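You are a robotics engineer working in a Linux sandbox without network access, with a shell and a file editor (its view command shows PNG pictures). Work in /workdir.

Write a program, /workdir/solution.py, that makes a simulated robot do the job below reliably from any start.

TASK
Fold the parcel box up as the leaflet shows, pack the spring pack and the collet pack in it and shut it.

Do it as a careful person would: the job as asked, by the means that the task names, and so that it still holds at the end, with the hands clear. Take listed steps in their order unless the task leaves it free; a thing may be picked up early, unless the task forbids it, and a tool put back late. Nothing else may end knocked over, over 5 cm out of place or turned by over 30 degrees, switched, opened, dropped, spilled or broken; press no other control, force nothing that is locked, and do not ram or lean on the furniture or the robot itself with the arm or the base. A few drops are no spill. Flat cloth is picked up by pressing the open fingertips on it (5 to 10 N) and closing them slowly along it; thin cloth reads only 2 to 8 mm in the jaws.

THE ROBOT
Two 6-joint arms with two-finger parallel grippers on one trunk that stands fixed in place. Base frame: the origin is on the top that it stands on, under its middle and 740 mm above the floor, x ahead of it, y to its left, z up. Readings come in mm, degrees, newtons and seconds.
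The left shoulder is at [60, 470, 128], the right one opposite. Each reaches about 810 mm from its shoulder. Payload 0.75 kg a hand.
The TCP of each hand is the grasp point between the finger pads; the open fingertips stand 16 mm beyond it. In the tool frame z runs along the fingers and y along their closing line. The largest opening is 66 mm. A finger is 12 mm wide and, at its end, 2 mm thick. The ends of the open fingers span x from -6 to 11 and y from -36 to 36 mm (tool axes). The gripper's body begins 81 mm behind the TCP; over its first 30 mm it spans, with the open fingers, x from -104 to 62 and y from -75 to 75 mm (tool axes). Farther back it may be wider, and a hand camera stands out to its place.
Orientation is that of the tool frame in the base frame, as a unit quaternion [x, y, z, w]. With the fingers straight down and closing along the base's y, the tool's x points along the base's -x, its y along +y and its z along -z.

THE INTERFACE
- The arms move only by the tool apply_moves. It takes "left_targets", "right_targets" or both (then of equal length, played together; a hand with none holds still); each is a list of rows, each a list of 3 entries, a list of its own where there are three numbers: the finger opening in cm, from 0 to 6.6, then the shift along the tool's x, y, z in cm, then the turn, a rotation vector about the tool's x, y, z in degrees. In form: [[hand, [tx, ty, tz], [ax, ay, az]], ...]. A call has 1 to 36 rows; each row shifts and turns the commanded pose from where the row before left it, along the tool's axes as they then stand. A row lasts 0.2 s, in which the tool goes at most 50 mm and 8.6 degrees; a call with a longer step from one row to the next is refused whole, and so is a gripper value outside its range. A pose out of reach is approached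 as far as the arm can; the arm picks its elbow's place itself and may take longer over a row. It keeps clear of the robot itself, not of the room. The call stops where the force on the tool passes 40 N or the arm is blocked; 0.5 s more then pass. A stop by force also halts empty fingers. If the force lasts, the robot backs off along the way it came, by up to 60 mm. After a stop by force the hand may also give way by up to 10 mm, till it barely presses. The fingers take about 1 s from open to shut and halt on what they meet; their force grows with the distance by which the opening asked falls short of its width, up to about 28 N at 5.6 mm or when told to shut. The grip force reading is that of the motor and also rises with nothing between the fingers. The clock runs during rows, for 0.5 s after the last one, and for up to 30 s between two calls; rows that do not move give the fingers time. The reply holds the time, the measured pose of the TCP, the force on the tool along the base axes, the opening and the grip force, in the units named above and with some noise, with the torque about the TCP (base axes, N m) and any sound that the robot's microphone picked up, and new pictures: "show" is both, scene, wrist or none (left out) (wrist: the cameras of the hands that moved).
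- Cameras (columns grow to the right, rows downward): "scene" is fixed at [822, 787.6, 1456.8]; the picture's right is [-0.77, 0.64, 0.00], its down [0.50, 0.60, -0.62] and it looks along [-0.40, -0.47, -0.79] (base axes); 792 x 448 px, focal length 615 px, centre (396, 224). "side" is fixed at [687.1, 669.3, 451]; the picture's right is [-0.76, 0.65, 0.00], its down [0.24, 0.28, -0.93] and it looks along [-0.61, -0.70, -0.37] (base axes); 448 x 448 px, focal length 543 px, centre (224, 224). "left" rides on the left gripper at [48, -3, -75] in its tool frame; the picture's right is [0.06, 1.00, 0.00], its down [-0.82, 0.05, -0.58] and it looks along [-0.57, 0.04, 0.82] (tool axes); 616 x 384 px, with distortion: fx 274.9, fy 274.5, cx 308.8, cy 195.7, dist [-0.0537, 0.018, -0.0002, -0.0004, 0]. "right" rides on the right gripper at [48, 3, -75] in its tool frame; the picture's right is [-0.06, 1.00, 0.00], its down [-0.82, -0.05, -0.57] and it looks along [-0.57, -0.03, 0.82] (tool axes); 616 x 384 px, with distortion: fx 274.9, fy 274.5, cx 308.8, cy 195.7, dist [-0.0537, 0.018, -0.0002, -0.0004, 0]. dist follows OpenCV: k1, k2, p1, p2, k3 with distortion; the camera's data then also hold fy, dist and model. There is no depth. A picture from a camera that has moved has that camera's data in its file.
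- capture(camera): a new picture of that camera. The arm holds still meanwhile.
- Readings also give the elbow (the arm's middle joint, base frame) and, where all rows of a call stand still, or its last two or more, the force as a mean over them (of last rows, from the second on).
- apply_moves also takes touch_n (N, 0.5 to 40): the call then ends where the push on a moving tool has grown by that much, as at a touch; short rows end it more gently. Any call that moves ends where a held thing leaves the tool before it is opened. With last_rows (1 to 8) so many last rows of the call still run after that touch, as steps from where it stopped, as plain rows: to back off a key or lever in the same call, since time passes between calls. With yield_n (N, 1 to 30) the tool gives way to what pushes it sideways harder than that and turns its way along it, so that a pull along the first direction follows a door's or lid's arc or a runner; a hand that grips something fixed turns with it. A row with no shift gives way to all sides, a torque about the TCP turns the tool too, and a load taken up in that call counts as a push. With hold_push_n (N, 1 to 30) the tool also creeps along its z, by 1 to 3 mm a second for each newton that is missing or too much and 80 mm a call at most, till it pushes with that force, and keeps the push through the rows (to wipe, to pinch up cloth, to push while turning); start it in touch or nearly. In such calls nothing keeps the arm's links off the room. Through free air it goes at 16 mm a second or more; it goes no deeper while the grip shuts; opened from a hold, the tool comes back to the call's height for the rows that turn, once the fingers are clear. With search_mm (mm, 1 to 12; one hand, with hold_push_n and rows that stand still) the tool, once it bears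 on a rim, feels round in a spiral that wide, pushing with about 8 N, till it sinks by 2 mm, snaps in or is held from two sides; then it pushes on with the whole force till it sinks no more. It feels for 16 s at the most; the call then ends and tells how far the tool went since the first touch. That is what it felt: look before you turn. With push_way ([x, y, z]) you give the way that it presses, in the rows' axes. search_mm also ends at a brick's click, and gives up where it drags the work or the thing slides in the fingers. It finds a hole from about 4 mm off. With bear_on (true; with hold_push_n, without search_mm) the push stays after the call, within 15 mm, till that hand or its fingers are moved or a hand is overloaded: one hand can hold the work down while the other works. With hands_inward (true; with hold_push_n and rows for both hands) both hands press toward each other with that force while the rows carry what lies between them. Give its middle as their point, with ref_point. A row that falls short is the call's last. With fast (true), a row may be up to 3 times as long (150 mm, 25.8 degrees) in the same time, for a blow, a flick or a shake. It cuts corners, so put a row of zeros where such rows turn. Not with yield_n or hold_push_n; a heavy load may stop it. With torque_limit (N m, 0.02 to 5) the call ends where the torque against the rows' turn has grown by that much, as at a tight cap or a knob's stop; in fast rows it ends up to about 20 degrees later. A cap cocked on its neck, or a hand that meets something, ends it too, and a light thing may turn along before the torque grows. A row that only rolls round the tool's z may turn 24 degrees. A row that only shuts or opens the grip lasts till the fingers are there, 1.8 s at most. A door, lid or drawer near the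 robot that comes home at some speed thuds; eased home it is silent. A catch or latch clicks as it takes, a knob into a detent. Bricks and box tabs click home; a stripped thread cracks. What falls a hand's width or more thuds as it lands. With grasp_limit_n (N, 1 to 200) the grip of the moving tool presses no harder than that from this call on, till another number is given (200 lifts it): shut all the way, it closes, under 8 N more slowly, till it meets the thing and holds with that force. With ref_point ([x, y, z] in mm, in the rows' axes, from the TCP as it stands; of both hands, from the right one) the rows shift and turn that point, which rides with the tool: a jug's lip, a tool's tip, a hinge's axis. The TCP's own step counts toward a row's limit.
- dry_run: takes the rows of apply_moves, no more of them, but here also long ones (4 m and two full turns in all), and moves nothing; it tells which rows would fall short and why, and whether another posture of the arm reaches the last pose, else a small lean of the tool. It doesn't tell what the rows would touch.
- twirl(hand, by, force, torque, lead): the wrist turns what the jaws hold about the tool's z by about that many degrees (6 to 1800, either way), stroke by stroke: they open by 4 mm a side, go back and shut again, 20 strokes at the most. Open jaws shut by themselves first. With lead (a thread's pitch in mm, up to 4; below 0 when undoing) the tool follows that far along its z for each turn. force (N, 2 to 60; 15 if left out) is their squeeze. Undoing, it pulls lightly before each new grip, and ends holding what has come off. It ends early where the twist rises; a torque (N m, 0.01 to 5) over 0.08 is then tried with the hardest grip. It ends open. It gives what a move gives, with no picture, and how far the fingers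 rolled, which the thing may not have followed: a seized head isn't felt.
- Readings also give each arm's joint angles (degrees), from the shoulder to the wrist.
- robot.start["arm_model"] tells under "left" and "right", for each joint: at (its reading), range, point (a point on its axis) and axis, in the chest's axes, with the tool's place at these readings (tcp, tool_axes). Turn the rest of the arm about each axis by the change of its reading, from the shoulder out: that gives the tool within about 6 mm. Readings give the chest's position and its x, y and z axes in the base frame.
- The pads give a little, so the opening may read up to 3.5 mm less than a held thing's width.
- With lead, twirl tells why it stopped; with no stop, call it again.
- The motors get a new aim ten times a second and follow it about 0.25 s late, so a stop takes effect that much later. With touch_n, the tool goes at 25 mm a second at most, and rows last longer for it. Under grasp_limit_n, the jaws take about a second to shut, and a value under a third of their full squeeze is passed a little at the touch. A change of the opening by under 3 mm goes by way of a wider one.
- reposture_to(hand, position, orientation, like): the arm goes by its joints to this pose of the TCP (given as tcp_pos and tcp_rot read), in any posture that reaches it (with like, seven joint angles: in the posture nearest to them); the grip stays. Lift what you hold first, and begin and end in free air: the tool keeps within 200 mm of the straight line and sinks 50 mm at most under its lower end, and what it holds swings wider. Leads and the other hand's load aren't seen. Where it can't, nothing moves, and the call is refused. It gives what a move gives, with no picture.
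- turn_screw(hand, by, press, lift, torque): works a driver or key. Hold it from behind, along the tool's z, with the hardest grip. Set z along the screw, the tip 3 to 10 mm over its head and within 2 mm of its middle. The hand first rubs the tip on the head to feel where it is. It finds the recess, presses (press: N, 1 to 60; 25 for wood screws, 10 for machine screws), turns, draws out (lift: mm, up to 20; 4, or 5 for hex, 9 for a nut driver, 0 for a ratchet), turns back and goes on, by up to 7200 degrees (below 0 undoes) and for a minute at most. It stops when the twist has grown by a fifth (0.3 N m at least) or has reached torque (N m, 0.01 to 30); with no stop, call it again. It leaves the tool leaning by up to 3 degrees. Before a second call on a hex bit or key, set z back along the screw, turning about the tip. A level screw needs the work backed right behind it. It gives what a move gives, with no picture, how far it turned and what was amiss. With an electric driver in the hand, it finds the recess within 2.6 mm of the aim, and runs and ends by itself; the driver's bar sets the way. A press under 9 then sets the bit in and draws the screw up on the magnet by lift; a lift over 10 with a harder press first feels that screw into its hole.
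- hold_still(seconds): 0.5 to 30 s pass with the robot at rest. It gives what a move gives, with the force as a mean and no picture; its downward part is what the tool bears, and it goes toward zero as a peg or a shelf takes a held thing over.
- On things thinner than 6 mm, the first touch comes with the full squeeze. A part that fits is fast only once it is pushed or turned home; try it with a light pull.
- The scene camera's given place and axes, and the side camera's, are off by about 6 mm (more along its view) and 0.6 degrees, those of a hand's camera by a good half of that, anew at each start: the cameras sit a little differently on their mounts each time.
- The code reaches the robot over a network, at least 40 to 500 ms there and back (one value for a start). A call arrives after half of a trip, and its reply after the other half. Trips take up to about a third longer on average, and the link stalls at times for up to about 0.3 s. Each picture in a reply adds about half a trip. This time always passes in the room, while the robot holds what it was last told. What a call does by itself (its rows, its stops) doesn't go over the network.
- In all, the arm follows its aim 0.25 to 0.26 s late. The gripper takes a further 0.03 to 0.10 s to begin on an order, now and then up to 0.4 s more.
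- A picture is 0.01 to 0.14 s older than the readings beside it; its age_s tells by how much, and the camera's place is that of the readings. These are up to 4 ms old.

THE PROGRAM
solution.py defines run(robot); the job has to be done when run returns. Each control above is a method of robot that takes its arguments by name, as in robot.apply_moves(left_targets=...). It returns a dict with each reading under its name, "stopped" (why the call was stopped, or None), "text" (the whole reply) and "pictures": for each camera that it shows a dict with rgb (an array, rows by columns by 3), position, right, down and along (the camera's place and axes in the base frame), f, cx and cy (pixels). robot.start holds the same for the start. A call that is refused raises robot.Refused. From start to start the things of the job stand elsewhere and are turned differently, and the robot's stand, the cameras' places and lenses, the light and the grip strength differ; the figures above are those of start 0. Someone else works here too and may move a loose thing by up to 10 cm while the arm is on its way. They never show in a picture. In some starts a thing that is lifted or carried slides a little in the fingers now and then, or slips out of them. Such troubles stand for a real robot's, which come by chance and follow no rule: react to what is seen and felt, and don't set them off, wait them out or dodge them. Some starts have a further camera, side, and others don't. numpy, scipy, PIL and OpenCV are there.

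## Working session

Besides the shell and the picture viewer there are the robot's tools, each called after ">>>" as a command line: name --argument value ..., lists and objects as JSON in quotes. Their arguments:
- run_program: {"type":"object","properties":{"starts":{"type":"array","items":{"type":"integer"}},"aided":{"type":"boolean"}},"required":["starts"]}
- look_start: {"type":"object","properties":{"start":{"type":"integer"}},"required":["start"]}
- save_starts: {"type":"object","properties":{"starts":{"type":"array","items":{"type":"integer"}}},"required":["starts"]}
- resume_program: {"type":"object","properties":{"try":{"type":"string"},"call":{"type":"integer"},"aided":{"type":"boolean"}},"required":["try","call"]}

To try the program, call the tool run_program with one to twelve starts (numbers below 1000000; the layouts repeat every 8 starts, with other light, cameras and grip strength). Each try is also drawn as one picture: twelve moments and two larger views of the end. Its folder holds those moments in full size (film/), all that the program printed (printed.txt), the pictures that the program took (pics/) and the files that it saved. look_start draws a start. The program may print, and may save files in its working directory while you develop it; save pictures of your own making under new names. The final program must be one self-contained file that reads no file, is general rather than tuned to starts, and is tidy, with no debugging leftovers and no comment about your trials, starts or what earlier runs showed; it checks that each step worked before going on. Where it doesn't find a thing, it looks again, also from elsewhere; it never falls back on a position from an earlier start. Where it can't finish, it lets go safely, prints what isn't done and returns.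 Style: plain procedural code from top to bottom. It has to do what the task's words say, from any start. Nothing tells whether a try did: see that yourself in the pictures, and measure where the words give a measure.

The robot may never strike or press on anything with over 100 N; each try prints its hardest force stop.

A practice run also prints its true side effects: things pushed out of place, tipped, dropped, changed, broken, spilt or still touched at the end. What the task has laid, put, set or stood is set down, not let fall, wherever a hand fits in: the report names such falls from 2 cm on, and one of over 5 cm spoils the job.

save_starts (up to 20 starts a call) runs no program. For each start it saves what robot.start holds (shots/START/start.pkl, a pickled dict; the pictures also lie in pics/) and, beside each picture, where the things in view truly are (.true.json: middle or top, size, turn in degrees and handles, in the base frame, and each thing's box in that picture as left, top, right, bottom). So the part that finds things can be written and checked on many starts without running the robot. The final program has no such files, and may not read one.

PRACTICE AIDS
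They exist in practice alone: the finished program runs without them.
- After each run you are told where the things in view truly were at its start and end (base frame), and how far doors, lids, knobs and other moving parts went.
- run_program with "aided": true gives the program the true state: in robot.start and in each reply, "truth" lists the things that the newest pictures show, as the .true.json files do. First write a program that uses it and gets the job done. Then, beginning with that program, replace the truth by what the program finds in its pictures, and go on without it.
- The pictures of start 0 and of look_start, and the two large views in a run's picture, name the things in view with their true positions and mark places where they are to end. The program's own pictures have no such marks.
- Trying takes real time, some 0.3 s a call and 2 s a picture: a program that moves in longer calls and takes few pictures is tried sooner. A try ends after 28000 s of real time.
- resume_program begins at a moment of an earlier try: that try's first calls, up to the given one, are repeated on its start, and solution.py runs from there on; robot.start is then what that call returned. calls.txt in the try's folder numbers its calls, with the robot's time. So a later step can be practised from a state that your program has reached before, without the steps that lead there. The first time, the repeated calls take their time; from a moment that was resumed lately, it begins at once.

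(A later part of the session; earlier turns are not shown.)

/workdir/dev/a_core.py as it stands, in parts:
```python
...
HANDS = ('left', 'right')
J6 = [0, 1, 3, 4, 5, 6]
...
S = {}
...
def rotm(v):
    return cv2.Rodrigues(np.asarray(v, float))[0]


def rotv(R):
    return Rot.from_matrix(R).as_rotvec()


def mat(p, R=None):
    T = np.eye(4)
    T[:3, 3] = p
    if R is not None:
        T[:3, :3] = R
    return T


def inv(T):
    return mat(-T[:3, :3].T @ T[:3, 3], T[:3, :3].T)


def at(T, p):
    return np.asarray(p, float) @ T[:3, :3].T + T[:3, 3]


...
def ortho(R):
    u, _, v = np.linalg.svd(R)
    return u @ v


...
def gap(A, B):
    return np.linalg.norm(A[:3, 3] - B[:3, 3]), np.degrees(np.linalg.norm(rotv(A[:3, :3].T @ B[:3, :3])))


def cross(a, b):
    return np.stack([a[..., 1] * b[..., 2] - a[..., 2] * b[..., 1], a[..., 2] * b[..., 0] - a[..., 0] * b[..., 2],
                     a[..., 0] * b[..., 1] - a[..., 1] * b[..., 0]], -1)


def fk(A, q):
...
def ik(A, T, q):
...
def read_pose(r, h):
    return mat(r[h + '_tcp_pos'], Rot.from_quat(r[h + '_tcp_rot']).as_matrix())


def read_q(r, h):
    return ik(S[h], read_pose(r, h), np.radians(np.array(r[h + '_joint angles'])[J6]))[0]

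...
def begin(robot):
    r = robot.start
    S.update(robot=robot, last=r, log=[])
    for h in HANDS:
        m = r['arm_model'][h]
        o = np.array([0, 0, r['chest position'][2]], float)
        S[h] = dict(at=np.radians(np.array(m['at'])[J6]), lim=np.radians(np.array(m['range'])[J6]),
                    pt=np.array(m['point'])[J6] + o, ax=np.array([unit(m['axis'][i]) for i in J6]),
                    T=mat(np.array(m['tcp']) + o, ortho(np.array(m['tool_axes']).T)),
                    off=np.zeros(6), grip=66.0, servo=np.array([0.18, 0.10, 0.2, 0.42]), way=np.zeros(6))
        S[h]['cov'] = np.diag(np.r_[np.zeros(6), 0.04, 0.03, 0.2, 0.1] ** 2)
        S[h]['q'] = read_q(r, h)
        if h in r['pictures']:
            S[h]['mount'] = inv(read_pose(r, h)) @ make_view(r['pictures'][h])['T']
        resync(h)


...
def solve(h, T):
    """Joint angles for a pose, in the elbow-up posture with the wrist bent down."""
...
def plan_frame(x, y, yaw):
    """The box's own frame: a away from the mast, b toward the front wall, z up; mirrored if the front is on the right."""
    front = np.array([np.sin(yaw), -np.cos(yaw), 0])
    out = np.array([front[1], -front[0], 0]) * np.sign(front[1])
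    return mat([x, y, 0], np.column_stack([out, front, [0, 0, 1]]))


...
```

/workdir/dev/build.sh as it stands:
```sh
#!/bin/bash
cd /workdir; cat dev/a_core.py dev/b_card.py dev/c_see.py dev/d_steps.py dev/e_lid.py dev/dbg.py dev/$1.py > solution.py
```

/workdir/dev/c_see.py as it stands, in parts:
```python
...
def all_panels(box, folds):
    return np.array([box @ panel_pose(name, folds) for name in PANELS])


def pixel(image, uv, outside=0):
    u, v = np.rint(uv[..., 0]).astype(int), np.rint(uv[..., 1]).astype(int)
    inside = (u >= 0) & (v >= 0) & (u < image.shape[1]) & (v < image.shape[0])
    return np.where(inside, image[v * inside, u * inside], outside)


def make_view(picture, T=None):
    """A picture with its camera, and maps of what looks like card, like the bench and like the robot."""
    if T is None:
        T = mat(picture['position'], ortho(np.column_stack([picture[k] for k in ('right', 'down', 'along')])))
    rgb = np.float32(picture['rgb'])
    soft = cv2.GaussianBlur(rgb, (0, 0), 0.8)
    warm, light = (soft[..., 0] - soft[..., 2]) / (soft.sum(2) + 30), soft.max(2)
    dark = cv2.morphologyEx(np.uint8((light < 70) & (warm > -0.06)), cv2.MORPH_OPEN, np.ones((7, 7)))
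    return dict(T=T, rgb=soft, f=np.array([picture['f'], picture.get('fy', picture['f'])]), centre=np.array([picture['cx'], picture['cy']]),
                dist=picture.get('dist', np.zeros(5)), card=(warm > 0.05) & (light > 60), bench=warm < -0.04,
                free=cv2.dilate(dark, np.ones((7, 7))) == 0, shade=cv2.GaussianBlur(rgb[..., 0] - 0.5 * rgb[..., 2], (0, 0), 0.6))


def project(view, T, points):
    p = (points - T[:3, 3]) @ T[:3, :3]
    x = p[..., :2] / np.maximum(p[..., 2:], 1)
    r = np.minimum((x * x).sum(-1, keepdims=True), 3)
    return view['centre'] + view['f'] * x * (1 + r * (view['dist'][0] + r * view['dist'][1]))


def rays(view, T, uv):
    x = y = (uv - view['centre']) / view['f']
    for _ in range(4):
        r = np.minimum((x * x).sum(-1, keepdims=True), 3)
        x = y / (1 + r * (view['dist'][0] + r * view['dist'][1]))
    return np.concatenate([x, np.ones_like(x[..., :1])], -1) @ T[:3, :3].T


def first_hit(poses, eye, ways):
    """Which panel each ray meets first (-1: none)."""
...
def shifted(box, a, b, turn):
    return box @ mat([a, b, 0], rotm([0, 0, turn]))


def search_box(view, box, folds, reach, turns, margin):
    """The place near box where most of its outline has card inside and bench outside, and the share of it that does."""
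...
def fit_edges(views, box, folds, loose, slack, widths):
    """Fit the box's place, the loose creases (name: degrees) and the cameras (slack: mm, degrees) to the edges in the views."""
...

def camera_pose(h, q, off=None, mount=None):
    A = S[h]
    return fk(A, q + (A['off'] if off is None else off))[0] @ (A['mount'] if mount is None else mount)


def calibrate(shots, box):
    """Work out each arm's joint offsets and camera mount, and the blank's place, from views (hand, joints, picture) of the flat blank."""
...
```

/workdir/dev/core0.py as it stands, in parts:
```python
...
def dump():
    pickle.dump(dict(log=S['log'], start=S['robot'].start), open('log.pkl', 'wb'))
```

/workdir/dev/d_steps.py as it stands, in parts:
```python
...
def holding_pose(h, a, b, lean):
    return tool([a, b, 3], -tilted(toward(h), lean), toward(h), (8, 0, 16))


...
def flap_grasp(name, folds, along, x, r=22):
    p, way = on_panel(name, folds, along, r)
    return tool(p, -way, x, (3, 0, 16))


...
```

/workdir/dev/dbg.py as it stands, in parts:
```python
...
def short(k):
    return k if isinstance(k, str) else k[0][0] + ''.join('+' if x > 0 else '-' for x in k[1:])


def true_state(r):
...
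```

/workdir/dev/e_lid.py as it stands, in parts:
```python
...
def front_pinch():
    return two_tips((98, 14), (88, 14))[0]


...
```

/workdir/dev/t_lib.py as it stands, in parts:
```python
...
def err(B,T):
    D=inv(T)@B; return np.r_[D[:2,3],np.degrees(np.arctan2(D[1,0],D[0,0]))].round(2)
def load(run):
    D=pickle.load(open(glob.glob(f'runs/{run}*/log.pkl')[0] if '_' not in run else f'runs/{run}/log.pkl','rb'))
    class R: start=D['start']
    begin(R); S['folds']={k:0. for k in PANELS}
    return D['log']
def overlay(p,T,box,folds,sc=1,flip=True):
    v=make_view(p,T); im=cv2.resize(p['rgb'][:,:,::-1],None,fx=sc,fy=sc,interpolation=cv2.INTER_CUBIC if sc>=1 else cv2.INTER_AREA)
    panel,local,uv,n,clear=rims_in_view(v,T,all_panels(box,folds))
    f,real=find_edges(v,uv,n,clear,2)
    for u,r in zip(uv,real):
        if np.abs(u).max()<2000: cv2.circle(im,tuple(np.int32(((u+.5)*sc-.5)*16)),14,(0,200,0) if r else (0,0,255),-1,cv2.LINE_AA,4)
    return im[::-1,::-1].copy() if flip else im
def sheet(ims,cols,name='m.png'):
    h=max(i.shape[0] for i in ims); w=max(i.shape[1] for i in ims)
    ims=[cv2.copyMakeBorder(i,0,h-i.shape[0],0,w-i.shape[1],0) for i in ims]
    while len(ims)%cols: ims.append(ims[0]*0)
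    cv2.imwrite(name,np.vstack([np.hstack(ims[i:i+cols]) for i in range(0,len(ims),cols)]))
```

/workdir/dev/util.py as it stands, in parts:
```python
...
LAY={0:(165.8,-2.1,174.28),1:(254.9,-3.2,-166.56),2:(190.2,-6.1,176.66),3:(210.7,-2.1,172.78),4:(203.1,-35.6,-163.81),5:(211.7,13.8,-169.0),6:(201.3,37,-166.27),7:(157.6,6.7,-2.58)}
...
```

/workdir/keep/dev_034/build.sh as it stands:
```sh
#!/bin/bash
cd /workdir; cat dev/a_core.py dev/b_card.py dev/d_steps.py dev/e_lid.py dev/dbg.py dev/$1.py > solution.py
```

View /workdir/m.png

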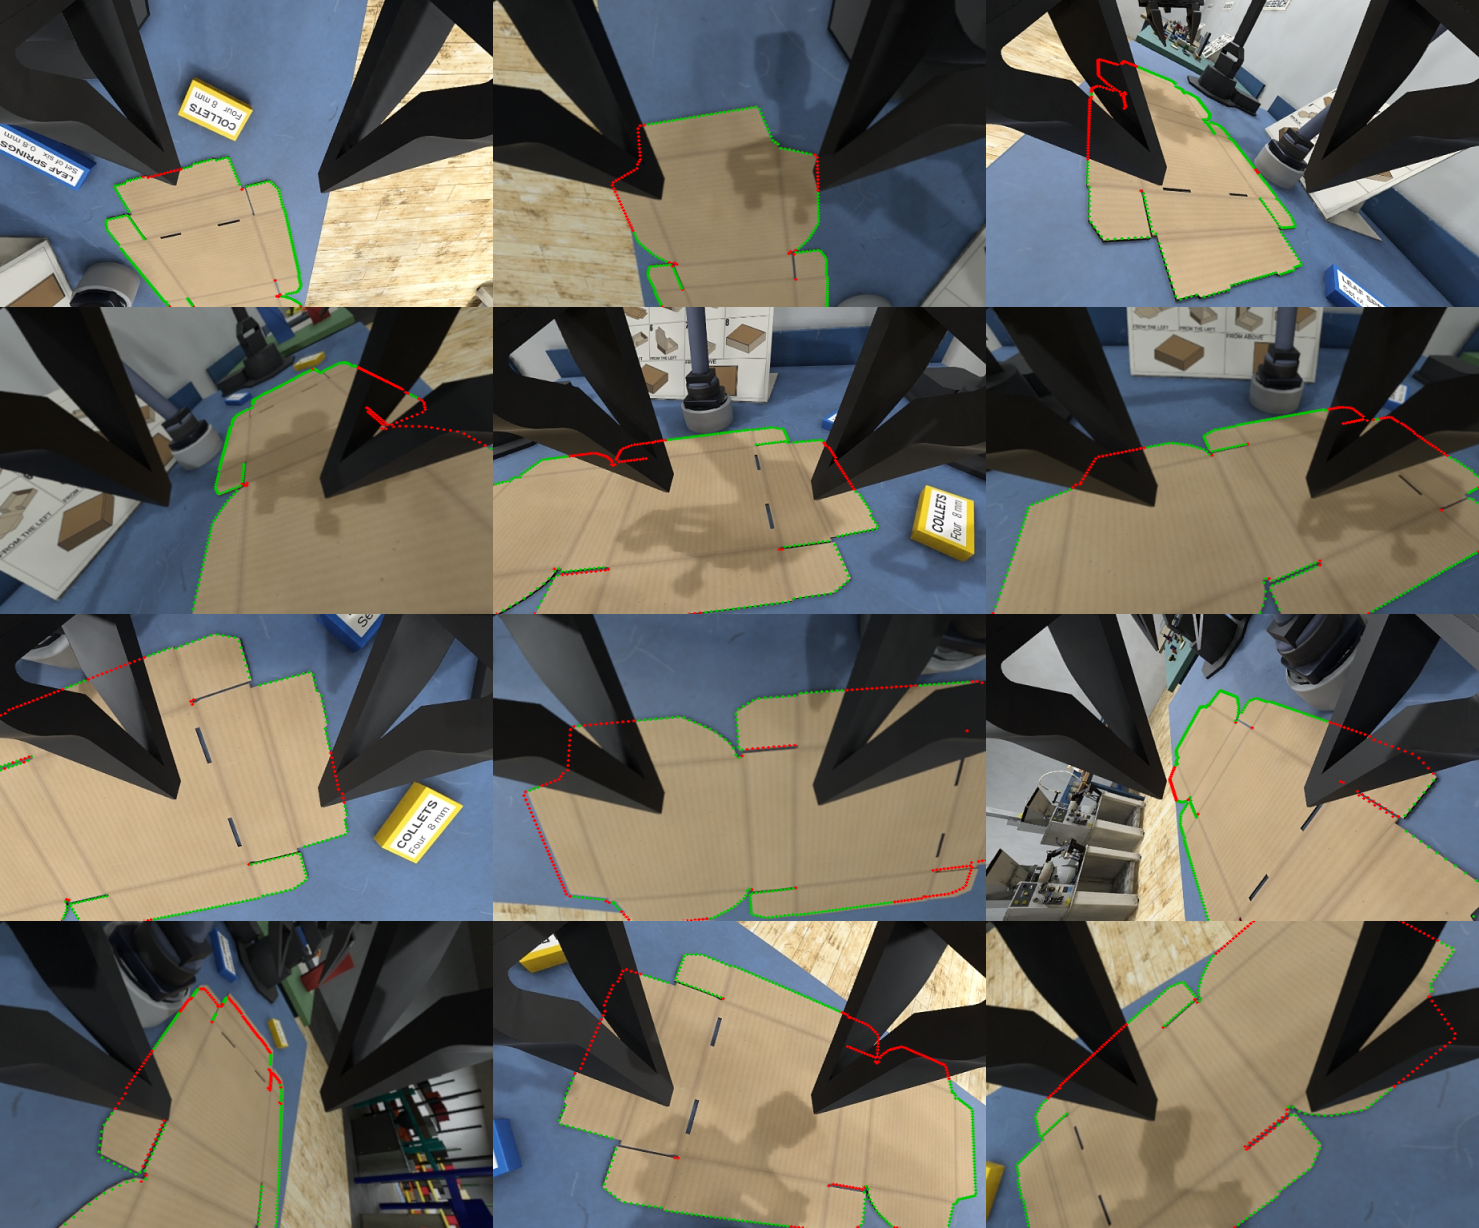

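```bash
cd /workdir; cat > dev/t_x.py <<'E'
exec(open('dev/t_lib.py').read())
np.set_printoptions(precision=2)
for s in (0,1,4,6,7,12,13,15):
    L=load(f'035_start{s}')
    x,y,a=LAY[s%8]; TB=plan_frame(x,y,np.radians(a)); S['box']=TB
    st=S['robot'].start
    print(s,st['chest position'],st['chest axes'][0],[err(true_state(r)[0],TB) for r in (st,L[0]['r'],L[-1]['r']) if true_state(r)[0] is not None], {short(k):v for k,v in true_state(L[-1]['r'])[1].items() if abs(v)>.4})
    print('    ',S['left']['pt'][:2].round(1).tolist(),S['right']['pt'][:2].round(1).tolist(), [round(float(gap(fk(S[h],l[h]['q'])[0],read_pose(l['r'],h))[0]),2) for l in L[:2] for h in HANDS], np.abs(np.degrees([l[h]['q'] for l in L for h in HANDS])-np.array([np.array(l['r'][h+'_joint angles'])[J6] for l in L for h in HANDS])).max(0))
E
python3 dev/t_x.py
```

```text
0 [0.1, 0.1, 128.0] [1.0, -0.0002, 0.0] [array([-0.01,  0.1 ,  0.07]), array([-0.14,  0.09,  0.07]), array([0.  , 0.09, 0.07])] {}
     [[60.0, 470.0, 80.0], [60.0, 470.0, 128.0]] [[60.0, -470.0, 80.0], [60.0, -470.0, 128.0]] [0.0, 0.0, 0.0, 0.0] [0.08 0.06 0.07 0.1  0.12 0.17]
1 [0.1, 0.0, 127.9] [1.0, 0.0, 0.0] [array([-0.18,  0.25,  0.02]), array([-0.18,  0.25,  0.02]), array([-0.16,  0.29, -0.01])] {}
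     [[60.0, 470.0, 79.9], [60.0, 470.0, 127.9]] [[60.0, -470.0, 79.9], [60.0, -470.0, 127.9]] [0.0, 0.0, 0.0, 0.0] [0.1  0.08 0.08 0.14 0.12 0.19]
4 [-0.1, 0.0, 128.1] [1.0, 0.0, 0.0] [array([-0.21,  0.  ,  0.17]), array([-0.21,  0.03,  0.03]), array([-0.21,  0.03,  0.03])] {}
     [[60.0, 470.0, 80.1], [60.0, 470.0, 128.1]] [[60.0, -470.0, 80.1], [60.0, -470.0, 128.1]] [0.0, 0.0, 0.0, 0.0] [0.11 0.08 0.14 0.11 0.13 0.17]
6 [-0.0, 0.1, 128.0] [1.0, 0.0, 0.0] [array([-0.07,  0.14,  0.13]), array([-0.17,  0.11,  0.05]), array([-0.17,  0.11,  0.05])] {}
     [[60.0, 470.0, 80.0], [60.0, 470.0, 128.0]] [[60.0, -470.0, 80.0], [60.0, -470.0, 128.0]] [0.0, 0.0, 0.0, 0.0] [0.07 0.09 0.13 0.11 0.17 0.09]
7 [-0.2, -0.1, 127.7] [1.0, 0.0, 0.0] [array([ 0.18, -0.21,  0.07]), array([0.07, 0.03, 0.09]), array([ 0.12, -0.08, -0.  ])] {}
     [[60.0, 470.0, 79.7], [60.0, 470.0, 127.7]] [[60.0, -470.0, 79.7], [60.0, -470.0, 127.7]] [0.0, 0.0, 0.0, 0.0] [0.1  0.13 0.16 0.13 0.16 0.25]
12 [0.1, 0.1, 127.8] [1.0, 0.0, 0.0] [array([-0.21,  0.  ,  0.17]), array([-0.21,  0.03,  0.03]), array([-0.21,  0.03,  0.03])] {}
     [[60.0, 470.0, 79.8], [60.0, 470.0, 127.8]] [[60.0, -470.0, 79.8], [60.0, -470.0, 127.8]] [0.0, 0.0, 0.0, 0.0] [0.09 0.07 0.14 0.11 0.17 0.17]
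13 [0.0, 0.0, 128.0] [1.0, 0.0, 0.0] [array([-0.06,  0.13, -0.04]), array([0.01, 0.2 , 0.02]), array([0.01, 0.2 , 0.02])] {}
     [[60.0, 470.0, 80.0], [60.0, 470.0, 128.0]] [[60.0, -470.0, 80.0], [60.0, -470.0, 128.0]] [0.0, 0.0, 0.0, 0.0] [0.11 0.09 0.1  0.09 0.07 0.12]
15 [-0.1, -0.0, 127.9] [1.0, 0.0, 0.0] [array([ 0.38, -0.05,  0.37]), array([0.07, 0.03, 0.09]), array([ 0.12, -0.08, -0.  ])] {}
     [[60.0, 470.0, 79.9], [60.0, 470.0, 127.9]] [[60.0, -470.0, 79.9], [60.0, -470.0, 127.9]] [0.0, 0.0, 0.0, 0.0] [0.07 0.09 0.08 0.11 0.12 0.12]
```

```bash
cd /workdir; cat > dev/t_sights.py <<'E'
exec(open('dev/t_lib.py').read())
np.set_printoptions(precision=2)
out={}
for s in (0,1,4,6,7,12,13,15):
    L=load(f'035_start{s}')
    x,y,a=LAY[s%8]; TB=plan_frame(x,y,np.radians(a)); S['box']=TB; TB=true_state(L[-1]['r'])[0]
    shots=[(h,l[h]['q'],l['r']['pictures'][h],l[h]['way']) for l in L for h in HANDS if h in l['r']['pictures']]
    arms,B,n=calibrate([x[:3] for x in shots],TB)
    sights=[]
    for h,q,p,way in shots:
        v=make_view(p,camera_pose(h,q,*arms[h]))
        fit=fit_edges([v],B,S['folds'],{},(6,1.2),(8,6,5,4,3,3,2,2))
        cover=fit['cover'][-6:,-6:]
        sights.append(dict(h=h,q=q,way=way,T=TB@inv(B)@fit['cameras'][0],cover=cover,seen=fit['seen'].sum(),exp=fit['expected'].sum()))
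    print(s,[(x['seen'].item(),x['exp'].item()) for x in sights])
    out[s]=dict(sights=sights,A={h:dict(S[h]) for h in HANDS},TB=TB)
pickle.dump(out,open('dev/sights.pkl','wb'))
E
python3 dev/t_sights.py
cat > dev/t_model.py <<'E'
exec(open('dev/t_lib.py').read())
np.set_printoptions(precision=2)
out=pickle.load(open('dev/sights.pkl','rb'))
def torque(A,q):
    T,pts,axs=fk(A,q); tau=np.zeros(6)
    ms=[(1,(pts[1]+pts[2])/2,1.0),(2,(pts[2]+pts[4])/2,1.0),(5,at(T,[0,0,-130]),.9)]
    for j,p,m in ms:
        for i in range(j+1): tau[i]+=axs[i]@np.cross((p-pts[i])/1000,[0,0,-9.8*m])
    return tau
for mode in sys.argv[1:]:
  print('==',mode)
  for s,D in out.items():
    line=''
    for h in HANDS:
        A=D['A'][h]; ss=[x for x in D['sights'] if x['h']==h]
        sp_=np.r_[np.full(6,.04),3,3,6,.006,.006,.006]
        ex={'base':np.zeros(0),'grav':np.full(6,.01),'way':np.full(6,.01),'stand':np.r_[10,10,10,.01,.01,.01],'scale':np.full(6,.02),'sgn':np.full(6,.01),'link':np.full(4,3.)}[mode]
        sp_=np.r_[sp_,ex]
        def f(x,raw=False):
            y=x*sp_; r=[]
            for k in ss:
                q=k['q']+y[:6]; e=y[12:]; G=np.eye(4); AA=A
                if mode=='grav': q=q+e*torque(A,q)
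                if mode=='sgn': q=q+e*np.tanh(torque(A,q)/.05)
                if mode=='way': q=q+e*k['way']
                if mode=='scale': q=q+e*(k['q']-A['at'])
                if mode=='stand': G=mat(A['pt'][0])@mat(e[:3],rotm(e[3:]))@mat(-A['pt'][0])
                E=inv(k['T'])@G@fk(AA,q)[0]@A['mount']@mat(y[6:9],rotm(y[9:12]))
                Lc=np.linalg.cholesky(np.linalg.inv(k['cover']+np.diag(np.repeat([.2,.001],3)**2))).T
                r.append(Lc@np.r_[E[:3,3],rotv(E[:3,:3])])
            return np.r_[np.concatenate(r),x]
        R=least_squares(f,np.zeros(len(sp_)),loss='soft_l1'); y=R.x*sp_
        print(s,h[0],f'{R.cost:.0f}',np.degrees(y[:6]),y[6:9].round(1),np.degrees(y[9:12]).round(1),(np.degrees(y[12:]) if mode!='stand' else np.r_[y[12:15],np.degrees(y[15:])]))
E
python3 dev/t_model.py base grav way stand
```

```text
0 [(141, 174), (202, 244), (252, 295), (160, 224), (252, 281), (245, 282), (140, 176), (216, 249), (209, 270), (150, 181), (174, 185), (180, 196), (244, 257), (215, 238)]
1 [(138, 196), (194, 265), (222, 257), (153, 176), (150, 167), (158, 161), (82, 98), (104, 116), (157, 251), (178, 251), (195, 256), (143, 190), (208, 280), (163, 228)]
4 [(158, 240), (117, 193), (203, 238), (162, 189), (174, 216), (156, 186), (108, 164), (129, 153), (193, 327), (116, 173), (123, 176), (95, 147), (197, 306), (153, 209)]
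6 [(201, 206), (149, 172), (244, 256), (183, 188), (190, 211), (195, 202), (150, 184), (220, 244), (217, 265), (204, 238), (209, 239), (167, 204), (235, 265), (193, 212)]
7 [(177, 213), (185, 234), (164, 219), (260, 341), (226, 270), (231, 276), (234, 248), (152, 179), (160, 172), (234, 285), (176, 190), (169, 197), (213, 237), (235, 268)]
12 [(159, 244), (116, 194), (194, 236), (151, 187), (167, 217), (158, 191), (98, 156), (135, 189), (189, 327), (122, 176), (112, 163), (103, 157), (191, 303), (154, 208)]
13 [(137, 198), (121, 200), (225, 257), (171, 186), (153, 178), (189, 206), (115, 156), (152, 198), (149, 275), (172, 236), (119, 182), (127, 181), (192, 292), (143, 208)]
15 [(176, 208), (69, 230), (180, 240), (83, 340), (227, 285), (159, 271), (211, 243), (144, 166), (144, 176), (181, 262), (156, 185), (168, 200), (188, 215), (148, 250)]
== base
0 l 23 [-0.21 -0.41  0.56  1.43 -1.11  0.29] [-0.3 -0.7  6. ] [-0.   0.2  0.1] []
0 r 49 [-1.35  0.16 -0.37  1.9   1.9  -0.13] [-3.9  2.1  0.9] [-0.2 -0.3 -0.1] []
1 l 47 [-1.   -0.04  0.45  0.81  1.09 -3.54] [-0.4  3.8 -4.9] [ 0.1 -0.   0.1] []
1 r 31 [-1.54 -0.13 -0.25  3.41  1.46 -0.97] [ -0.1   0.8 -10. ] [-0.1 -0.  -0.1] []
4 l 69 [-2.17  0.23 -0.3   3.48  3.13 -1.62] [-1.   1.8 -3.4] [-0.   0.   0.1] []
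4 r 26 [ 1.48  0.23 -0.29 -2.89 -0.9  -0.6 ] [1.9 0.1 8.6] [0.4 0.3 0.1] []
6 l 35 [-0.66  0.4  -0.73 -0.01  2.24 -2.84] [ 1.3 -2.2 -1.3] [-0.2  0.2  0.2] []
6 r 109 [ 1.02  0.33 -0.27 -4.99  0.78 -3.4 ] [ 0.6 -2.6  9.3] [ 0.  0. -0.] []
7 l 41 [ 0.48  0.11 -0.19 -2.14  0.45  1.54] [ 9. -1.  2.] [-0.   0.2  0. ] []
7 r 34 [-1.4   0.05 -0.02  2.8   1.26  3.26] [ 3.7  2.3 -1.7] [ 0.4 -0.1 -0.1] []
12 l 69 [-2.22  0.28 -0.32  3.49  3.14 -1.06] [ 2.3  2.4 -2.4] [0.2 0.2 0.1] []
12 r 25 [ 1.5   0.24 -0.33 -2.9  -0.92 -0.54] [-3.   1.5 -6.8] [0.4 0.4 0.2] []
13 l 49 [-0.84  0.31  0.13  0.38  1.29 -1.46] [-0.7  0.9 -2.6] [0.1 0.4 0.3] []
13 r 67 [ 0.12  0.5  -0.29 -2.34  0.89 -4.25] [4.1 0.1 3. ] [ 0.4 -0.1 -0.2] []
15 l 35 [ 0.49  0.07 -0.16 -2.13  0.42  1.3 ] [-1.8  1.4 -0.3] [-0.1  0.  -0. ] []
15 r 24 [-1.37 -0.09  0.11  2.77  1.16  3.54] [ 4.  -2.5  0.9] [ 0.2 -0.3 -0.2] []
== grav
0 l 21 [-0.24 -0.42  0.12  1.47 -1.08  0.25] [-0.2 -0.8  6.2] [-0.   0.2  0.1] [ 0.   -0.    0.11  0.23 -0.1  -0.  ]
0 r 46 [-1.33  0.07  0.51  1.82  1.93 -0.1 ] [-3.8  2.3  0.8] [-0.3 -0.3 -0.1] [ 0.    0.03 -0.23 -0.42  0.2   0.  ]
1 l 40 [-1.07 -0.53  1.2   0.79  1.06 -3.6 ] [-0.7  4.2 -4.9] [0.1 0.1 0.1] [-0.    0.1  -0.18 -0.64 -0.04 -0.  ]
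1 r 28 [-1.57 -0.53 -0.16  3.44  1.39 -0.98] [  0.2   1.3 -10. ] [-0.  -0.1 -0.1] [-0.    0.06  0.02 -0.16  0.06 -0.  ]
4 l 64 [-2.16 -0.26  0.04  3.52  3.18 -1.61] [-1.2  2.2 -3.2] [0.  0.1 0.1] [-0.    0.1  -0.1   0.15 -0.12  0.  ]
4 r 23 [ 1.47  0.1   0.11 -2.91 -1.03 -0.63] [2.  0.5 8.1] [0.4 0.3 0.1] [-0.    0.03 -0.08 -0.34 -0.2   0.  ]
6 l 32 [-0.63  0.63  0.18 -0.08  2.33 -2.79] [ 1.3 -2.2 -1.4] [-0.2  0.2  0.2] [ 0.   -0.03 -0.26 -0.25  0.4   0.  ]
6 r 85 [ 1.12  1.31  2.45 -5.04  1.07 -3.25] [ 1.  -3.4  9.9] [-0.   0.1 -0. ] [-0.   -0.19 -0.78 -0.75  1.62 -0.  ]
7 l 34 [ 0.52  0.53  0.9  -2.19  0.58  1.61] [ 8.9 -1.4  2. ] [-0.   0.1  0. ] [-0.   -0.06 -0.34 -0.13  0.5   0.  ]
7 r 32 [-1.39 -0.16 -0.24  2.83  1.15  3.25] [ 3.6  2.4 -1.8] [ 0.4 -0.1 -0.1] [-0.    0.04  0.08 -0.02 -0.52 -0.  ]
12 l 63 [-2.19 -0.3   0.32  3.52  3.17 -1.06] [ 2.   2.7 -2.5] [0.2 0.3 0.2] [ 0.    0.11 -0.17  0.08 -0.09  0.  ]
12 r 23 [ 1.51  0.09 -0.16 -2.89 -1.02 -0.55] [-3.1  1.8 -7.1] [0.4 0.4 0.2] [ 0.    0.03 -0.03 -0.14 -0.28 -0.  ]
13 l 42 [-0.9  -0.19  0.3   0.44  1.15 -1.51] [-0.8  1.6 -2.7] [0.2 0.4 0.3] [-0.    0.09  0.   -0.5  -0.47  0.  ]
13 r 51 [ 0.25  1.3   1.66 -2.4   1.11 -4.08] [ 4.6 -0.5  3.2] [ 0.3 -0.1 -0.2] [ 0.   -0.12 -0.59 -0.76  0.97  0.  ]
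15 l 28 [ 0.53  0.4   0.93 -2.19  0.51  1.37] [-2.   1.2 -0.4] [-0.1 -0.  -0. ] [-0.   -0.04 -0.33 -0.19  0.26 -0.  ]
15 r 22 [-1.35 -0.24 -0.24  2.77  1.05  3.53] [ 4.1 -2.3  0.6] [ 0.2 -0.3 -0.2] [-0.    0.03  0.11 -0.18 -0.49  0.  ]
== way
0 l 20 [-0.23 -0.43  0.61  1.43 -1.19  0.23] [-0.5 -0.4  5.9] [0.  0.2 0.1] [-0.03 -0.01 -0.04 -0.   -0.04  0.08]
0 r 45 [-1.29  0.23 -0.36  1.85  1.9  -0.06] [-3.8  2.5  0.8] [-0.3 -0.3 -0.1] [-0.01  0.04  0.08  0.06 -0.03  0.03]
1 l 39 [-1.01  0.01  0.47  0.84  1.05 -3.53] [-0.6  3.8 -4.9] [0.1 0.  0.1] [ 0.04  0.08  0.05  0.06 -0.1  -0.02]
1 r 24 [-1.62 -0.25 -0.04  3.55  1.35 -1.08] [ 0.4  1.6 -9.8] [-0.  -0.2 -0.2] [-0.01  0.12 -0.05  0.08 -0.01  0.05]
4 l 59 [-2.17  0.38 -0.34  3.46  3.08 -1.67] [-1.1  2.1 -3.5] [0.1 0.1 0.1] [ 0.03  0.15  0.03 -0.07 -0.13  0.09]
4 r 22 [ 1.54  0.38 -0.39 -2.97 -0.74 -0.5 ] [ 2.3 -0.2  8.5] [0.3 0.2 0.1] [ 0.04  0.03  0.12  0.02  0.06 -0.  ]
6 l 32 [-0.59  0.43 -0.77 -0.09  2.29 -2.72] [ 1.4 -2.3 -1.3] [-0.2  0.2  0.1] [-0.01 -0.05  0.09  0.01 -0.   -0.05]
6 r 83 [ 1.38  0.05 -0.26 -5.15  0.89 -2.88] [-0.6 -4.3 10.3] [-0.1  0.2  0.1] [-0.05 -0.35  0.28  0.04 -0.03 -0.24]
7 l 30 [ 0.56  0.09 -0.28 -2.19  0.51  1.65] [ 9.1 -1.6  2.2] [-0.1  0.1 -0. ] [-0.04 -0.08  0.07 -0.01  0.01 -0.12]
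7 r 30 [-1.42  0.15 -0.05  2.82  1.29  3.23] [ 3.8  2.1 -1.7] [ 0.4 -0.2 -0.1] [ 0.05  0.11  0.02 -0.06 -0.03  0.06]
12 l 60 [-2.23  0.41 -0.31  3.52  3.08 -1.14] [ 1.8  2.8 -2.4] [0.3 0.3 0.2] [ 0.01  0.21  0.02 -0.04 -0.08  0.11]
12 r 21 [ 1.58  0.38 -0.41 -2.99 -0.79 -0.41] [-2.9  1.2 -7. ] [0.3 0.3 0.2] [ 0.02  0.05  0.12 -0.02  0.04  0.01]
13 l 42 [-0.78  0.37  0.12  0.32  1.34 -1.35] [-0.7  0.3 -2.5] [0.1 0.3 0.3] [ 0.05  0.05  0.11  0.   -0.07 -0.02]
13 r 48 [ 0.39  0.47 -0.5  -2.37  0.98 -3.9 ] [ 3.8 -1.8  3.6] [ 0.2 -0.  -0.1] [ 0.01 -0.23  0.14  0.08 -0.1  -0.32]
15 l 21 [ 0.58  0.11 -0.29 -2.2   0.58  1.44] [-1.8  0.9 -0.1] [-0.2 -0.1 -0.1] [-0.02 -0.05  0.11  0.04  0.07 -0.14]
15 r 20 [-1.43  0.03  0.04  2.84  1.12  3.43] [ 3.9 -2.5  0.7] [ 0.2 -0.3 -0.2] [ 0.04  0.06 -0.04 -0.04 -0.12  0.04]
== stand
0 l 7 [-0.5  -0.2   0.18  1.4  -0.98  0.  ] [-0.1 -1.8  7.3] [-0.1  0.2  0.1] [-3.12  1.23  0.36 -0.01  0.05  0.03]
0 r 6 [-0.47 -0.16  0.03  1.81  1.71  0.63] [-3.6  2.   0.7] [-0.3 -0.2 -0.1] [ 5.98 -0.62  0.34  0.    0.07 -0.03]
1 l 5 [-0.03 -0.13  0.66  0.81  0.88 -2.67] [-0.6  3.  -4.1] [ 0.  -0.2 -0. ] [ 6.66  2.42  1.02 -0.01 -0.23  0.  ]
1 r 6 [-0.99 -0.02 -0.23  3.43  1.33 -0.58] [-0.4  1.1 -8.6] [0.  0.1 0. ] [ 3.15 -2.62 -0.04  0.24 -0.01 -0.06]
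4 l 7 [-0.92  0.12 -0.5   3.52  3.22 -0.6 ] [-0.9  0.8 -1.3] [-0.1 -0.2 -0.1] [ 8.66  4.36 -0.72 -0.02 -0.06  0.05]
4 r 6 [ 0.9   0.48 -0.44 -3.   -0.84 -1.04] [ 1.9 -0.6  7.7] [0.2 0.3 0.1] [-4.34  2.73 -0.17 -0.01 -0.16  0.05]
6 l 6 [-0.09  0.08 -0.42 -0.03  2.14 -2.34] [ 0.8 -1.7 -1.7] [-0.1  0.2  0.1] [4.45 0.16 0.07 0.05 0.14 0.01]
6 r 12 [ 1.36 -0.65  1.03 -4.86  0.46 -3.04] [ 1.3 -0.2  5.3] [ 0.2 -0.1 -0.1] [ 5.94  6.2   0.62 -0.29  0.12  0.07]
7 l 6 [ 0.54 -0.35  0.36 -2.13  0.32  1.6 ] [8.1 0.2 0. ] [0.1 0.2 0.1] [ 2.14 -3.23 -0.06  0.11  0.14 -0.03]
7 r 8 [-0.74  0.29 -0.19  2.82  1.24  3.82] [ 3.4  1.8 -1.2] [0.3 0.  0.1] [ 3.47 -2.48 -0.63  0.12 -0.32 -0.04]
12 l 6 [-0.87  0.15 -0.48  3.5   3.19  0.03] [ 1.9  1.2 -0.6] [ 0.1  0.  -0. ] [ 9.04  4.38 -0.63 -0.04 -0.1   0.05]
12 r 7 [ 0.87  0.44 -0.48 -2.99 -0.84 -1.04] [-3.5  0.7 -7.6] [0.2 0.4 0.2] [-4.84  2.73 -0.22 -0.06 -0.18  0.05]
13 l 4 [ 0.05  0.39  0.19  0.48  1.23 -0.66] [-0.5 -0.  -2.7] [-0.1  0.1  0.1] [ 5.95  1.91  0.04  0.07 -0.59 -0.  ]
13 r 6 [ 0.56  0.    0.49 -2.21  0.69 -3.83] [4.4 1.2 0.4] [ 0.3 -0.1 -0.2] [ 4.8   3.95  0.15 -0.2  -0.26  0.03]
15 l 6 [ 0.57 -0.34  0.3  -2.12  0.3   1.43] [-2.6  2.1 -1.8] [-0.1  0.   0. ] [ 2.09 -2.67  0.33  0.16  0.07 -0.03]
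15 r 6 [-0.74  0.23 -0.06  2.81  1.17  4.07] [ 3.4 -2.6  1. ] [ 0.1 -0.1 -0. ] [ 3.57 -1.88 -0.39  0.09 -0.38 -0.04]
```

```bash
cd /workdir; cat > dev/t_x.py <<'E'
exec(open('dev/t_lib.py').read())
np.set_printoptions(precision=3)
out=pickle.load(open('dev/sights.pkl','rb'))
ims=[]
for s in (0,1,4,6,7,12,13,15):
    L=load(f'035_start{s}')
    shots=[(h,l['r']['pictures'][h]) for l in L for h in HANDS if h in l['r']['pictures']]
    for i in (12,13,2,3):
        h,p=shots[i]; T=out[s]['sights'][i]['T']; v=make_view(p,T)
        g=np.stack(np.meshgrid(np.arange(0,616,4.),np.arange(0,384,4.)),-1).reshape(-1,2)
        hit=first_hit(all_panels(out[s]['TB'],S['folds']),T[:3,3],rays(v,T,g))>=0
        c=v['rgb'][g[:,1].astype(int),g[:,0].astype(int)]; fr=pixel(v['free'],g)>0
        warm=(c[:,0]-c[:,2])/(c.sum(1)+30)
        m=hit&fr; b=~hit&fr&(warm<0.0)
        if i>10: print(s,h,'card',np.median(c[m],0).round(),np.percentile(warm[m],[5,50,95]),'bench',np.median(c[b],0).round(),np.percentile(warm[b],[5,50,95]))
        if s==15 or i==13 and s in(0,1,12,13): ims.append(overlay(p,T,out[s]['TB'],S['folds'],.62))
sheet(ims,4)
E
python3 dev/t_x.py
```

```text
0 left card [176. 153. 125.] [0.095 0.108 0.124] bench [ 90. 112. 148.] [-0.177 -0.14  -0.054]
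0 right card [197. 176. 147.] [0.081 0.091 0.107] bench [ 97. 124. 163.] [-0.197 -0.168 -0.01 ]
1 left card [207. 172. 131.] [0.127 0.144 0.157] bench [108. 127. 156.] [-0.132 -0.111 -0.058]
1 right card [195. 174. 136.] [0.104 0.112 0.125] bench [ 82. 104. 136.] [-0.167 -0.156 -0.054]
4 left card [209. 180. 141.] [0.105 0.123 0.141] bench [107. 129. 163.] [-0.15  -0.122 -0.066]
4 right card [203. 177. 140.] [0.108 0.115 0.129] bench [ 92. 113. 147.] [-0.16  -0.142 -0.081]
6 left card [183. 159. 124.] [0.106 0.119 0.134] bench [ 92. 115. 148.] [-0.16  -0.132 -0.07 ]
6 right card [145. 128.  98.] [0.108 0.117 0.13 ] bench [ 69.  89. 115.] [-0.166 -0.151 -0.088]
7 left card [215. 186. 144.] [0.115 0.126 0.141] bench [114. 139. 171.] [-0.143 -0.127 -0.065]
7 right card [221. 202. 164.] [0.064 0.092 0.103] bench [131. 162. 199.] [-0.154 -0.129 -0.006]
12 left card [184. 161. 124.] [0.107 0.122 0.135] bench [ 96. 118. 145.] [-0.149 -0.119 -0.064]
12 right card [193. 175. 138.] [0.096 0.103 0.113] bench [ 87. 112. 140.] [-0.166 -0.149 -0.006]
13 left card [206. 187. 152.] [0.083 0.097 0.106] bench [110. 139. 177.] [-0.163 -0.144 -0.005]
13 right card [233. 213. 171.] [0.086 0.097 0.106] bench [116. 151. 191.] [-0.161 -0.148 -0.004]
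15 left card [206. 170. 120.] [0.153 0.165 0.19 ] bench [110. 126. 146.] [-0.105 -0.092 -0.069]
15 right card [220. 175. 122.] [0.163 0.18  0.202] bench [121. 131. 148.] [-0.075 -0.059 -0.029]
```

View /workdir/m.png

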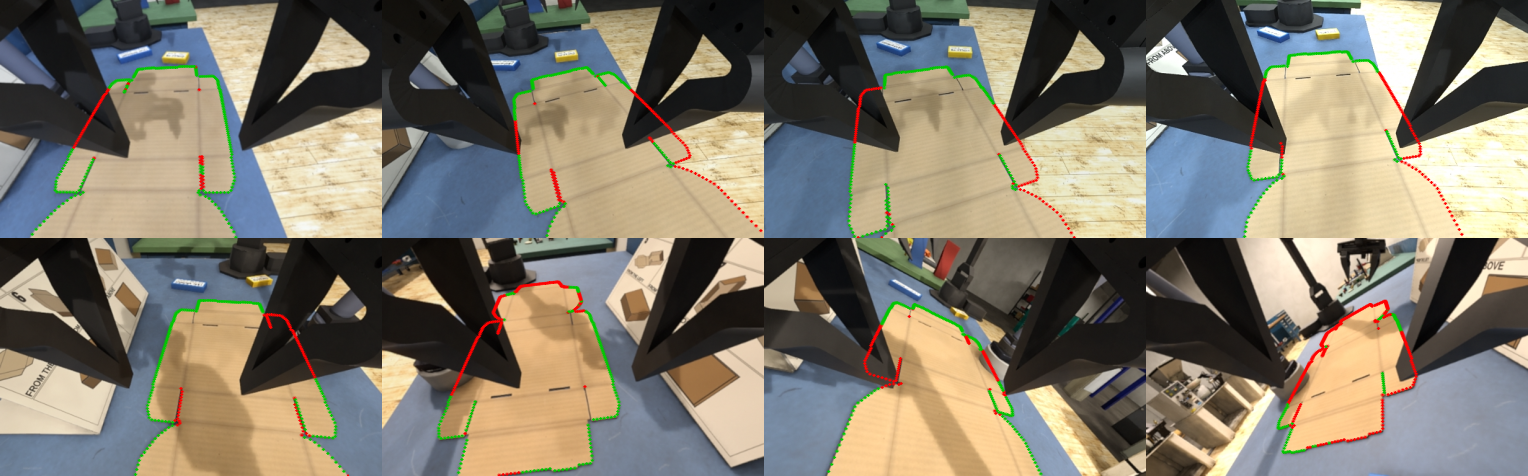

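```bash
cd /workdir; cp -r dev keep/dev_035
python3 - <<'E'
import re
p='dev/a_core.py'; s=open(p).read()
s=s.replace("""    return mat(r[h + '_tcp_pos'], Rot.from_quat(r[h + '_tcp_rot']).as_matrix())


def read_q(r, h):
    return ik(S[h], read_pose(r, h), np.radians""","""    return mat(r[h + '_tcp_pos'], Rot.from_quat(r[h + '_tcp_rot']).as_matrix())


def read_q(r, h):
    return ik(S[h], mat(S[h]['stand']) @ read_pose(r, h), np.radians""")
s=s.replace("off=np.zeros(6), grip=66.0,","off=np.zeros(6), stand=np.zeros(3), grip=66.0,")
s=s.replace("""        if h in r['pictures']:
            S[h]['mount'] = inv(read_pose(r, h)) @ make_view(r['pictures'][h])['T']
""","""        if h in r['pictures']:
            S[h]['mount'] = inv(read_pose(r, h)) @ given_pose(r['pictures'][h])
""")
open(p,'w').write(s)
p='dev/c_see.py'; s=open(p).read()
a=s.index('def make_view'); b=s.index('def project')
s=s[:a]+'''def given_pose(picture):
    return mat(picture['position'], ortho(np.column_stack([picture[k] for k in ('right', 'down', 'along')])))


def warmth(rgb):
    return (rgb[..., 0] - rgb[..., 2]) / (rgb.sum(-1) + 30)


def white_balance(pictures):
    """Colour gains that give card its usual hue in this camera."""
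    rgb = np.concatenate([np.float32(p['rgb'][::4, ::4]).reshape(-1, 3) for p in pictures])
    tone = np.median(rgb[(warmth(rgb) > 0.03) & (rgb.max(1) > 80)], 0)
    return np.float32([0.394, 0.342, 0.264]) * tone.sum() / tone


def make_view(picture, T, gain):
    """A picture with its camera, and maps of what looks like card, like the bench and like the robot."""
    rgb = np.float32(picture['rgb']) * gain
    soft = cv2.GaussianBlur(rgb, (0, 0), 0.8)
    warm, light = warmth(soft), soft.max(2)
    dark = cv2.morphologyEx(np.uint8((light < 70) & (warm > -0.06)), cv2.MORPH_OPEN, np.ones((7, 7)))
    return dict(T=T, rgb=soft, f=np.array([picture['f'], picture.get('fy', picture['f'])]), centre=np.array([picture['cx'], picture['cy']]),
                dist=picture.get('dist', np.zeros(5)), card=(warm > 0.05) & (light > 60), bench=warm < -0.04,
                free=cv2.dilate(dark, np.ones((7, 7))) == 0, shade=cv2.GaussianBlur(rgb[..., 0] - 0.5 * rgb[..., 2], (0, 0), 0.6))


'''+s[b:]
a=s.index('def camera_pose')
s=s[:a]+'''def camera_pose(h, q):
    return fk(S[h], q + S[h]['off'])[0] @ S[h]['mount']


def calibrate(shots, box):
    """Correct each arm's model from views (hand, joints, picture) of the flat blank; give the blank's place and how many views agree."""
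    spread = np.r_[np.tile(np.r_[np.full(6, 0.035), 5, 5, 3, 3, 6, 0.006, 0.006, 0.006], 2), 100, 100, 0.5]

    def state(x):
        x = x * spread
        return {h: (y[:6], np.r_[y[6:8], 0], S[h]['mount'] @ mat(y[8:11], rotm(y[11:]))) for h, y in zip(HANDS, x[:28].reshape(2, 14))}, shifted(box, *x[28:])

    def camera(h, q, off, stand, mount):
        return mat(stand) @ fk(S[h], q + S[h]['off'] + off)[0] @ mount

    def misses(x):
        arms, B = state(x)
        errors = [(inv(B @ T) @ camera(h, q, *arms[h]), L) for h, q, T, L in sights]
        return np.concatenate([L @ np.r_[D[:3, 3], rotv(D[:3, :3])] for D, L in errors] + [x])

    x = np.zeros(len(spread))
    for rough in (True, False):
        (arms, B), sights = state(x), []
        for h, q, picture in shots:
            view = make_view(picture, camera(h, q, *arms[h]), S[h]['gain'])
            near = search_box(view, B, S['folds'], 64, np.arange(-9, 10, 1.5), 8)[1] if rough else B
            fit = fit_edges([view], near, S['folds'], {}, *(((12, 4), (16, 12, 8, 6, 4, 3, 2, 2)) if rough else ((6, 1.2), (6, 4, 3, 2, 2))))
            if fit['seen'].sum() > 50:
                cover = fit['cover'][-6:, -6:] + np.diag(np.repeat([0.2, 0.001], 3) ** 2)
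                sights.append((h, q, inv(near) @ fit['cameras'][0], np.linalg.cholesky(np.linalg.inv(cover)).T))
        result = least_squares(misses, least_squares(misses, x, loss='soft_l1').x, loss='cauchy', f_scale=2.5)
        x = result.x
    agree = [s[0] for s, miss in zip(sights, result.fun[:-len(x)].reshape(-1, 6)) if np.abs(miss).max() < 3]
    S['dbg'] = result, sights
    return (*state(x), min(agree.count(h) for h in HANDS))


def correct_arm(h, off, stand, mount):
    A = S[h]
    A.update(off=A['off'] + off, goal=A['goal'] + off, stand=A['stand'] + stand, pt=A['pt'] + stand, T=mat(stand) @ A['T'], cmd=mat(stand) @ A['cmd'], mount=mount)
'''
open(p,'w').write(s)
s=open('dev/t_lib.py').read()
s=s.replace("def overlay(p,T,box,folds,sc=1,flip=True):\n    v=make_view(p,T);","def overlay(p,T,box,folds,sc=1,flip=True,gain=None):\n    v=make_view(p,T,white_balance([p]) if gain is None else gain);")
open('dev/t_lib.py','w').write(s)
E
dev/build.sh exp9
cat > dev/t_cal.py <<'E'
exec(open('dev/t_lib.py').read())
np.set_printoptions(precision=2)
res={}
for s in map(int,sys.argv[1:]):
    L=load(f'035_start{s}')
    x,y,a=LAY[s%8]; TB=plan_frame(x,y,np.radians(a))
    t=time.time()
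    p=S['robot'].start['pictures']['scene']
    v=make_view(p,given_pose(p),white_balance([p]))
    r=[search_box(v,plan_frame(210,0,yaw),S['folds'],150,np.arange(-30,31,3),10) for yaw in (np.pi,0)]
    sc,B=max(r,key=lambda r:r[0])
    shots=[(h,l[h]['q'],l['r']['pictures'][h]) for l in L for h in HANDS if h in l['r']['pictures']]
    for h in HANDS: S[h]['gain']=white_balance([p for k,q,p in shots if k==h])
    arms,B,n=calibrate(shots,B)
    print(s,[round(float(x[0]),2) for x in r],' cal',err(B,TB),n,len(S['dbg'][1]),round(time.time()-t,1),np.abs(S['dbg'][0].fun[:-31].reshape(-1,6)).max(1).round(1))
    for h in HANDS: print('  ',h,np.degrees(arms[h][0]),arms[h][1][:2],S[h]['gain']); correct_arm(h,*arms[h])
    S['F'],S['K']=HANDS if B[1,1]>0 else HANDS[::-1]
    S['box']=B
    if s<8:
        poses=[(h,solve(h,T)-S[h]['off']) for h,T in ((S['F'],front_pinch()),(S['F'],holding_pose(S['F'],0,-37,34)),(S['K'],flap_grasp('flap',{},0,[-1,0,0])),(S['K'],flap_grasp(('side',1),{('side',1):90},-72,[0,-1,0])),(S['K'],flap_grasp(('side',-1),{('side',-1):130},-72,[0,-1,0])))]
        res[s]=poses,[at(inv(B)@fk(S[h],q+S[h]['off'])[0],[0,0,16]) for h,q in poses]
    elif s-8 in res:
        print('   diff',*[at(inv(B)@fk(S[h],q+S[h]['off'])[0],[0,0,16])-p for (h,q),p in zip(*res[s-8])])
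E
python3 dev/t_cal.py 0 1 4 6 7 12 13 15
```

```text
0 [0.63, 0.45]  cal [-1.45 -1.24 -0.43] 7 14 6.7 [0.6 0.7 1.1 0.6 1.4 0.7 0.7 0.9 1.2 0.7 0.6 0.9 1.5 0.8]
   left [-0.   -0.21  0.18  1.41 -0.95  0.02] [-0.37  0.89] [1.02 1.01 0.96]
   right [-0.99 -0.15  0.03  1.81  1.72  0.66] [ 0.36 -0.86] [1.04 1.01 0.93]
1 [0.62, 0.32]  cal [-4.84  2.91  0.25] 7 14 6.6 [0.9 2.3 1.3 1.  1.9 0.8 1.5 0.9 0.9 1.6 0.9 2.1 1.9 0.8]
   left [-0.31 -0.37  0.77  0.8   0.94 -2.66] [-0.17  2.07] [0.98 1.01 1.02]
   right [-0.79 -0.15 -0.34  3.48  1.45 -0.56] [ 0.17 -2.1 ] [1.02 0.99 0.98]
4 [0.46, 0.22]  cal [-2.24 -1.69  0.69] 7 14 7.0 [1.2 0.5 0.5 0.6 0.4 0.9 0.6 0.8 1.2 1.3 1.  0.8 0.8 0.5]
   left [-1.65  0.14 -0.54  3.52  3.19 -0.62] [1.09 1.01] [1.   1.01 0.99]
   right [ 1.53  0.43 -0.41 -3.01 -0.85 -1.13] [-1.12 -0.97] [1.01 1.   0.98]
6 [0.84, 0.59]  cal [-6.28 -2.33 -0.11] 6 14 7.0 [0.9 3.4 1.1 1.5 0.9 1.2 1.3 0.8 1.  1.3 0.8 1.4 1.1 0.8]
   left [ 0.11  0.19 -0.43 -0.02  2.12 -2.28] [ 0.45 -3.15] [1.01 1.   0.99]
   right [ 1.31 -0.4   1.11 -4.87  0.39 -2.97] [-0.42  3.11] [1.01 0.99 1.  ]
7 [0.36, 0.83]  cal [-2.8  -2.77 -0.02] 7 14 7.3 [0.8 0.9 1.2 0.7 0.6 1.4 1.1 1.1 0.5 2.9 1.1 1.1 0.7 1.4]
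   left [ 0.62 -0.2   0.38 -2.14  0.25  1.66] [-0.53 -0.24] [1.01 1.   0.99]
   right [-0.85  0.09 -0.2   2.82  1.27  3.71] [0.56 0.22] [1.05 0.99 0.95]
12 [0.46, 0.24]  cal [-2.45 -1.38  0.72] 7 14 6.7 [0.6 0.6 0.9 0.7 0.8 1.1 1.  0.8 0.7 1.  0.5 1.  0.8 1. ]
   left [-1.62  0.12 -0.49  3.5   3.17  0.01] [1.11 1.03] [1.01 1.   0.99]
   right [ 1.6   0.41 -0.42 -3.   -0.87 -1.09] [-1.12 -1.01] [1.04 0.99 0.97]
   diff [ 0.09 -0.05 -0.39] [-0.06 -0.06 -0.43] [ 0.15 -0.28 -0.37] [ 0.01  0.19 -0.07] [ 0.05  0.08 -0.17]
13 [0.49, 0.36]  cal [-5.69 -1.31  0.1 ] 5 14 6.6 [1.  2.  1.6 1.  3.2 1.4 2.  1.  2.  0.9 3.3 1.8 0.8 1. ]
   left [-0.13  0.08  0.41  0.43  1.17 -0.77] [ 0.26 -1.75] [1.04 1.   0.95]
   right [ 0.56  0.04  0.61 -2.27  0.61 -3.9 ] [-0.25  1.77] [1.05 0.99 0.95]
15 [0.27, 0.58]  cal [-2.84 -2.27 -0.  ] 7 14 6.7 [1.3 2.1 1.6 1.3 0.6 0.9 0.8 1.5 0.5 2.1 1.  1.4 0.7 1.7]
   left [ 0.64 -0.2   0.33 -2.14  0.26  1.46] [-0.57 -0.39] [0.96 1.   1.06]
   right [-0.87 -0.02 -0.04  2.81  1.19  3.93] [0.56 0.42] [0.94 1.01 1.09]
   diff [ 0.18 -0.09  0.16] [ 0.16 -0.07  0.21] [-0.04 -0.57  0.11] [-0.01 -0.12  0.52] [ 0.02 -0.14  0.47]
```

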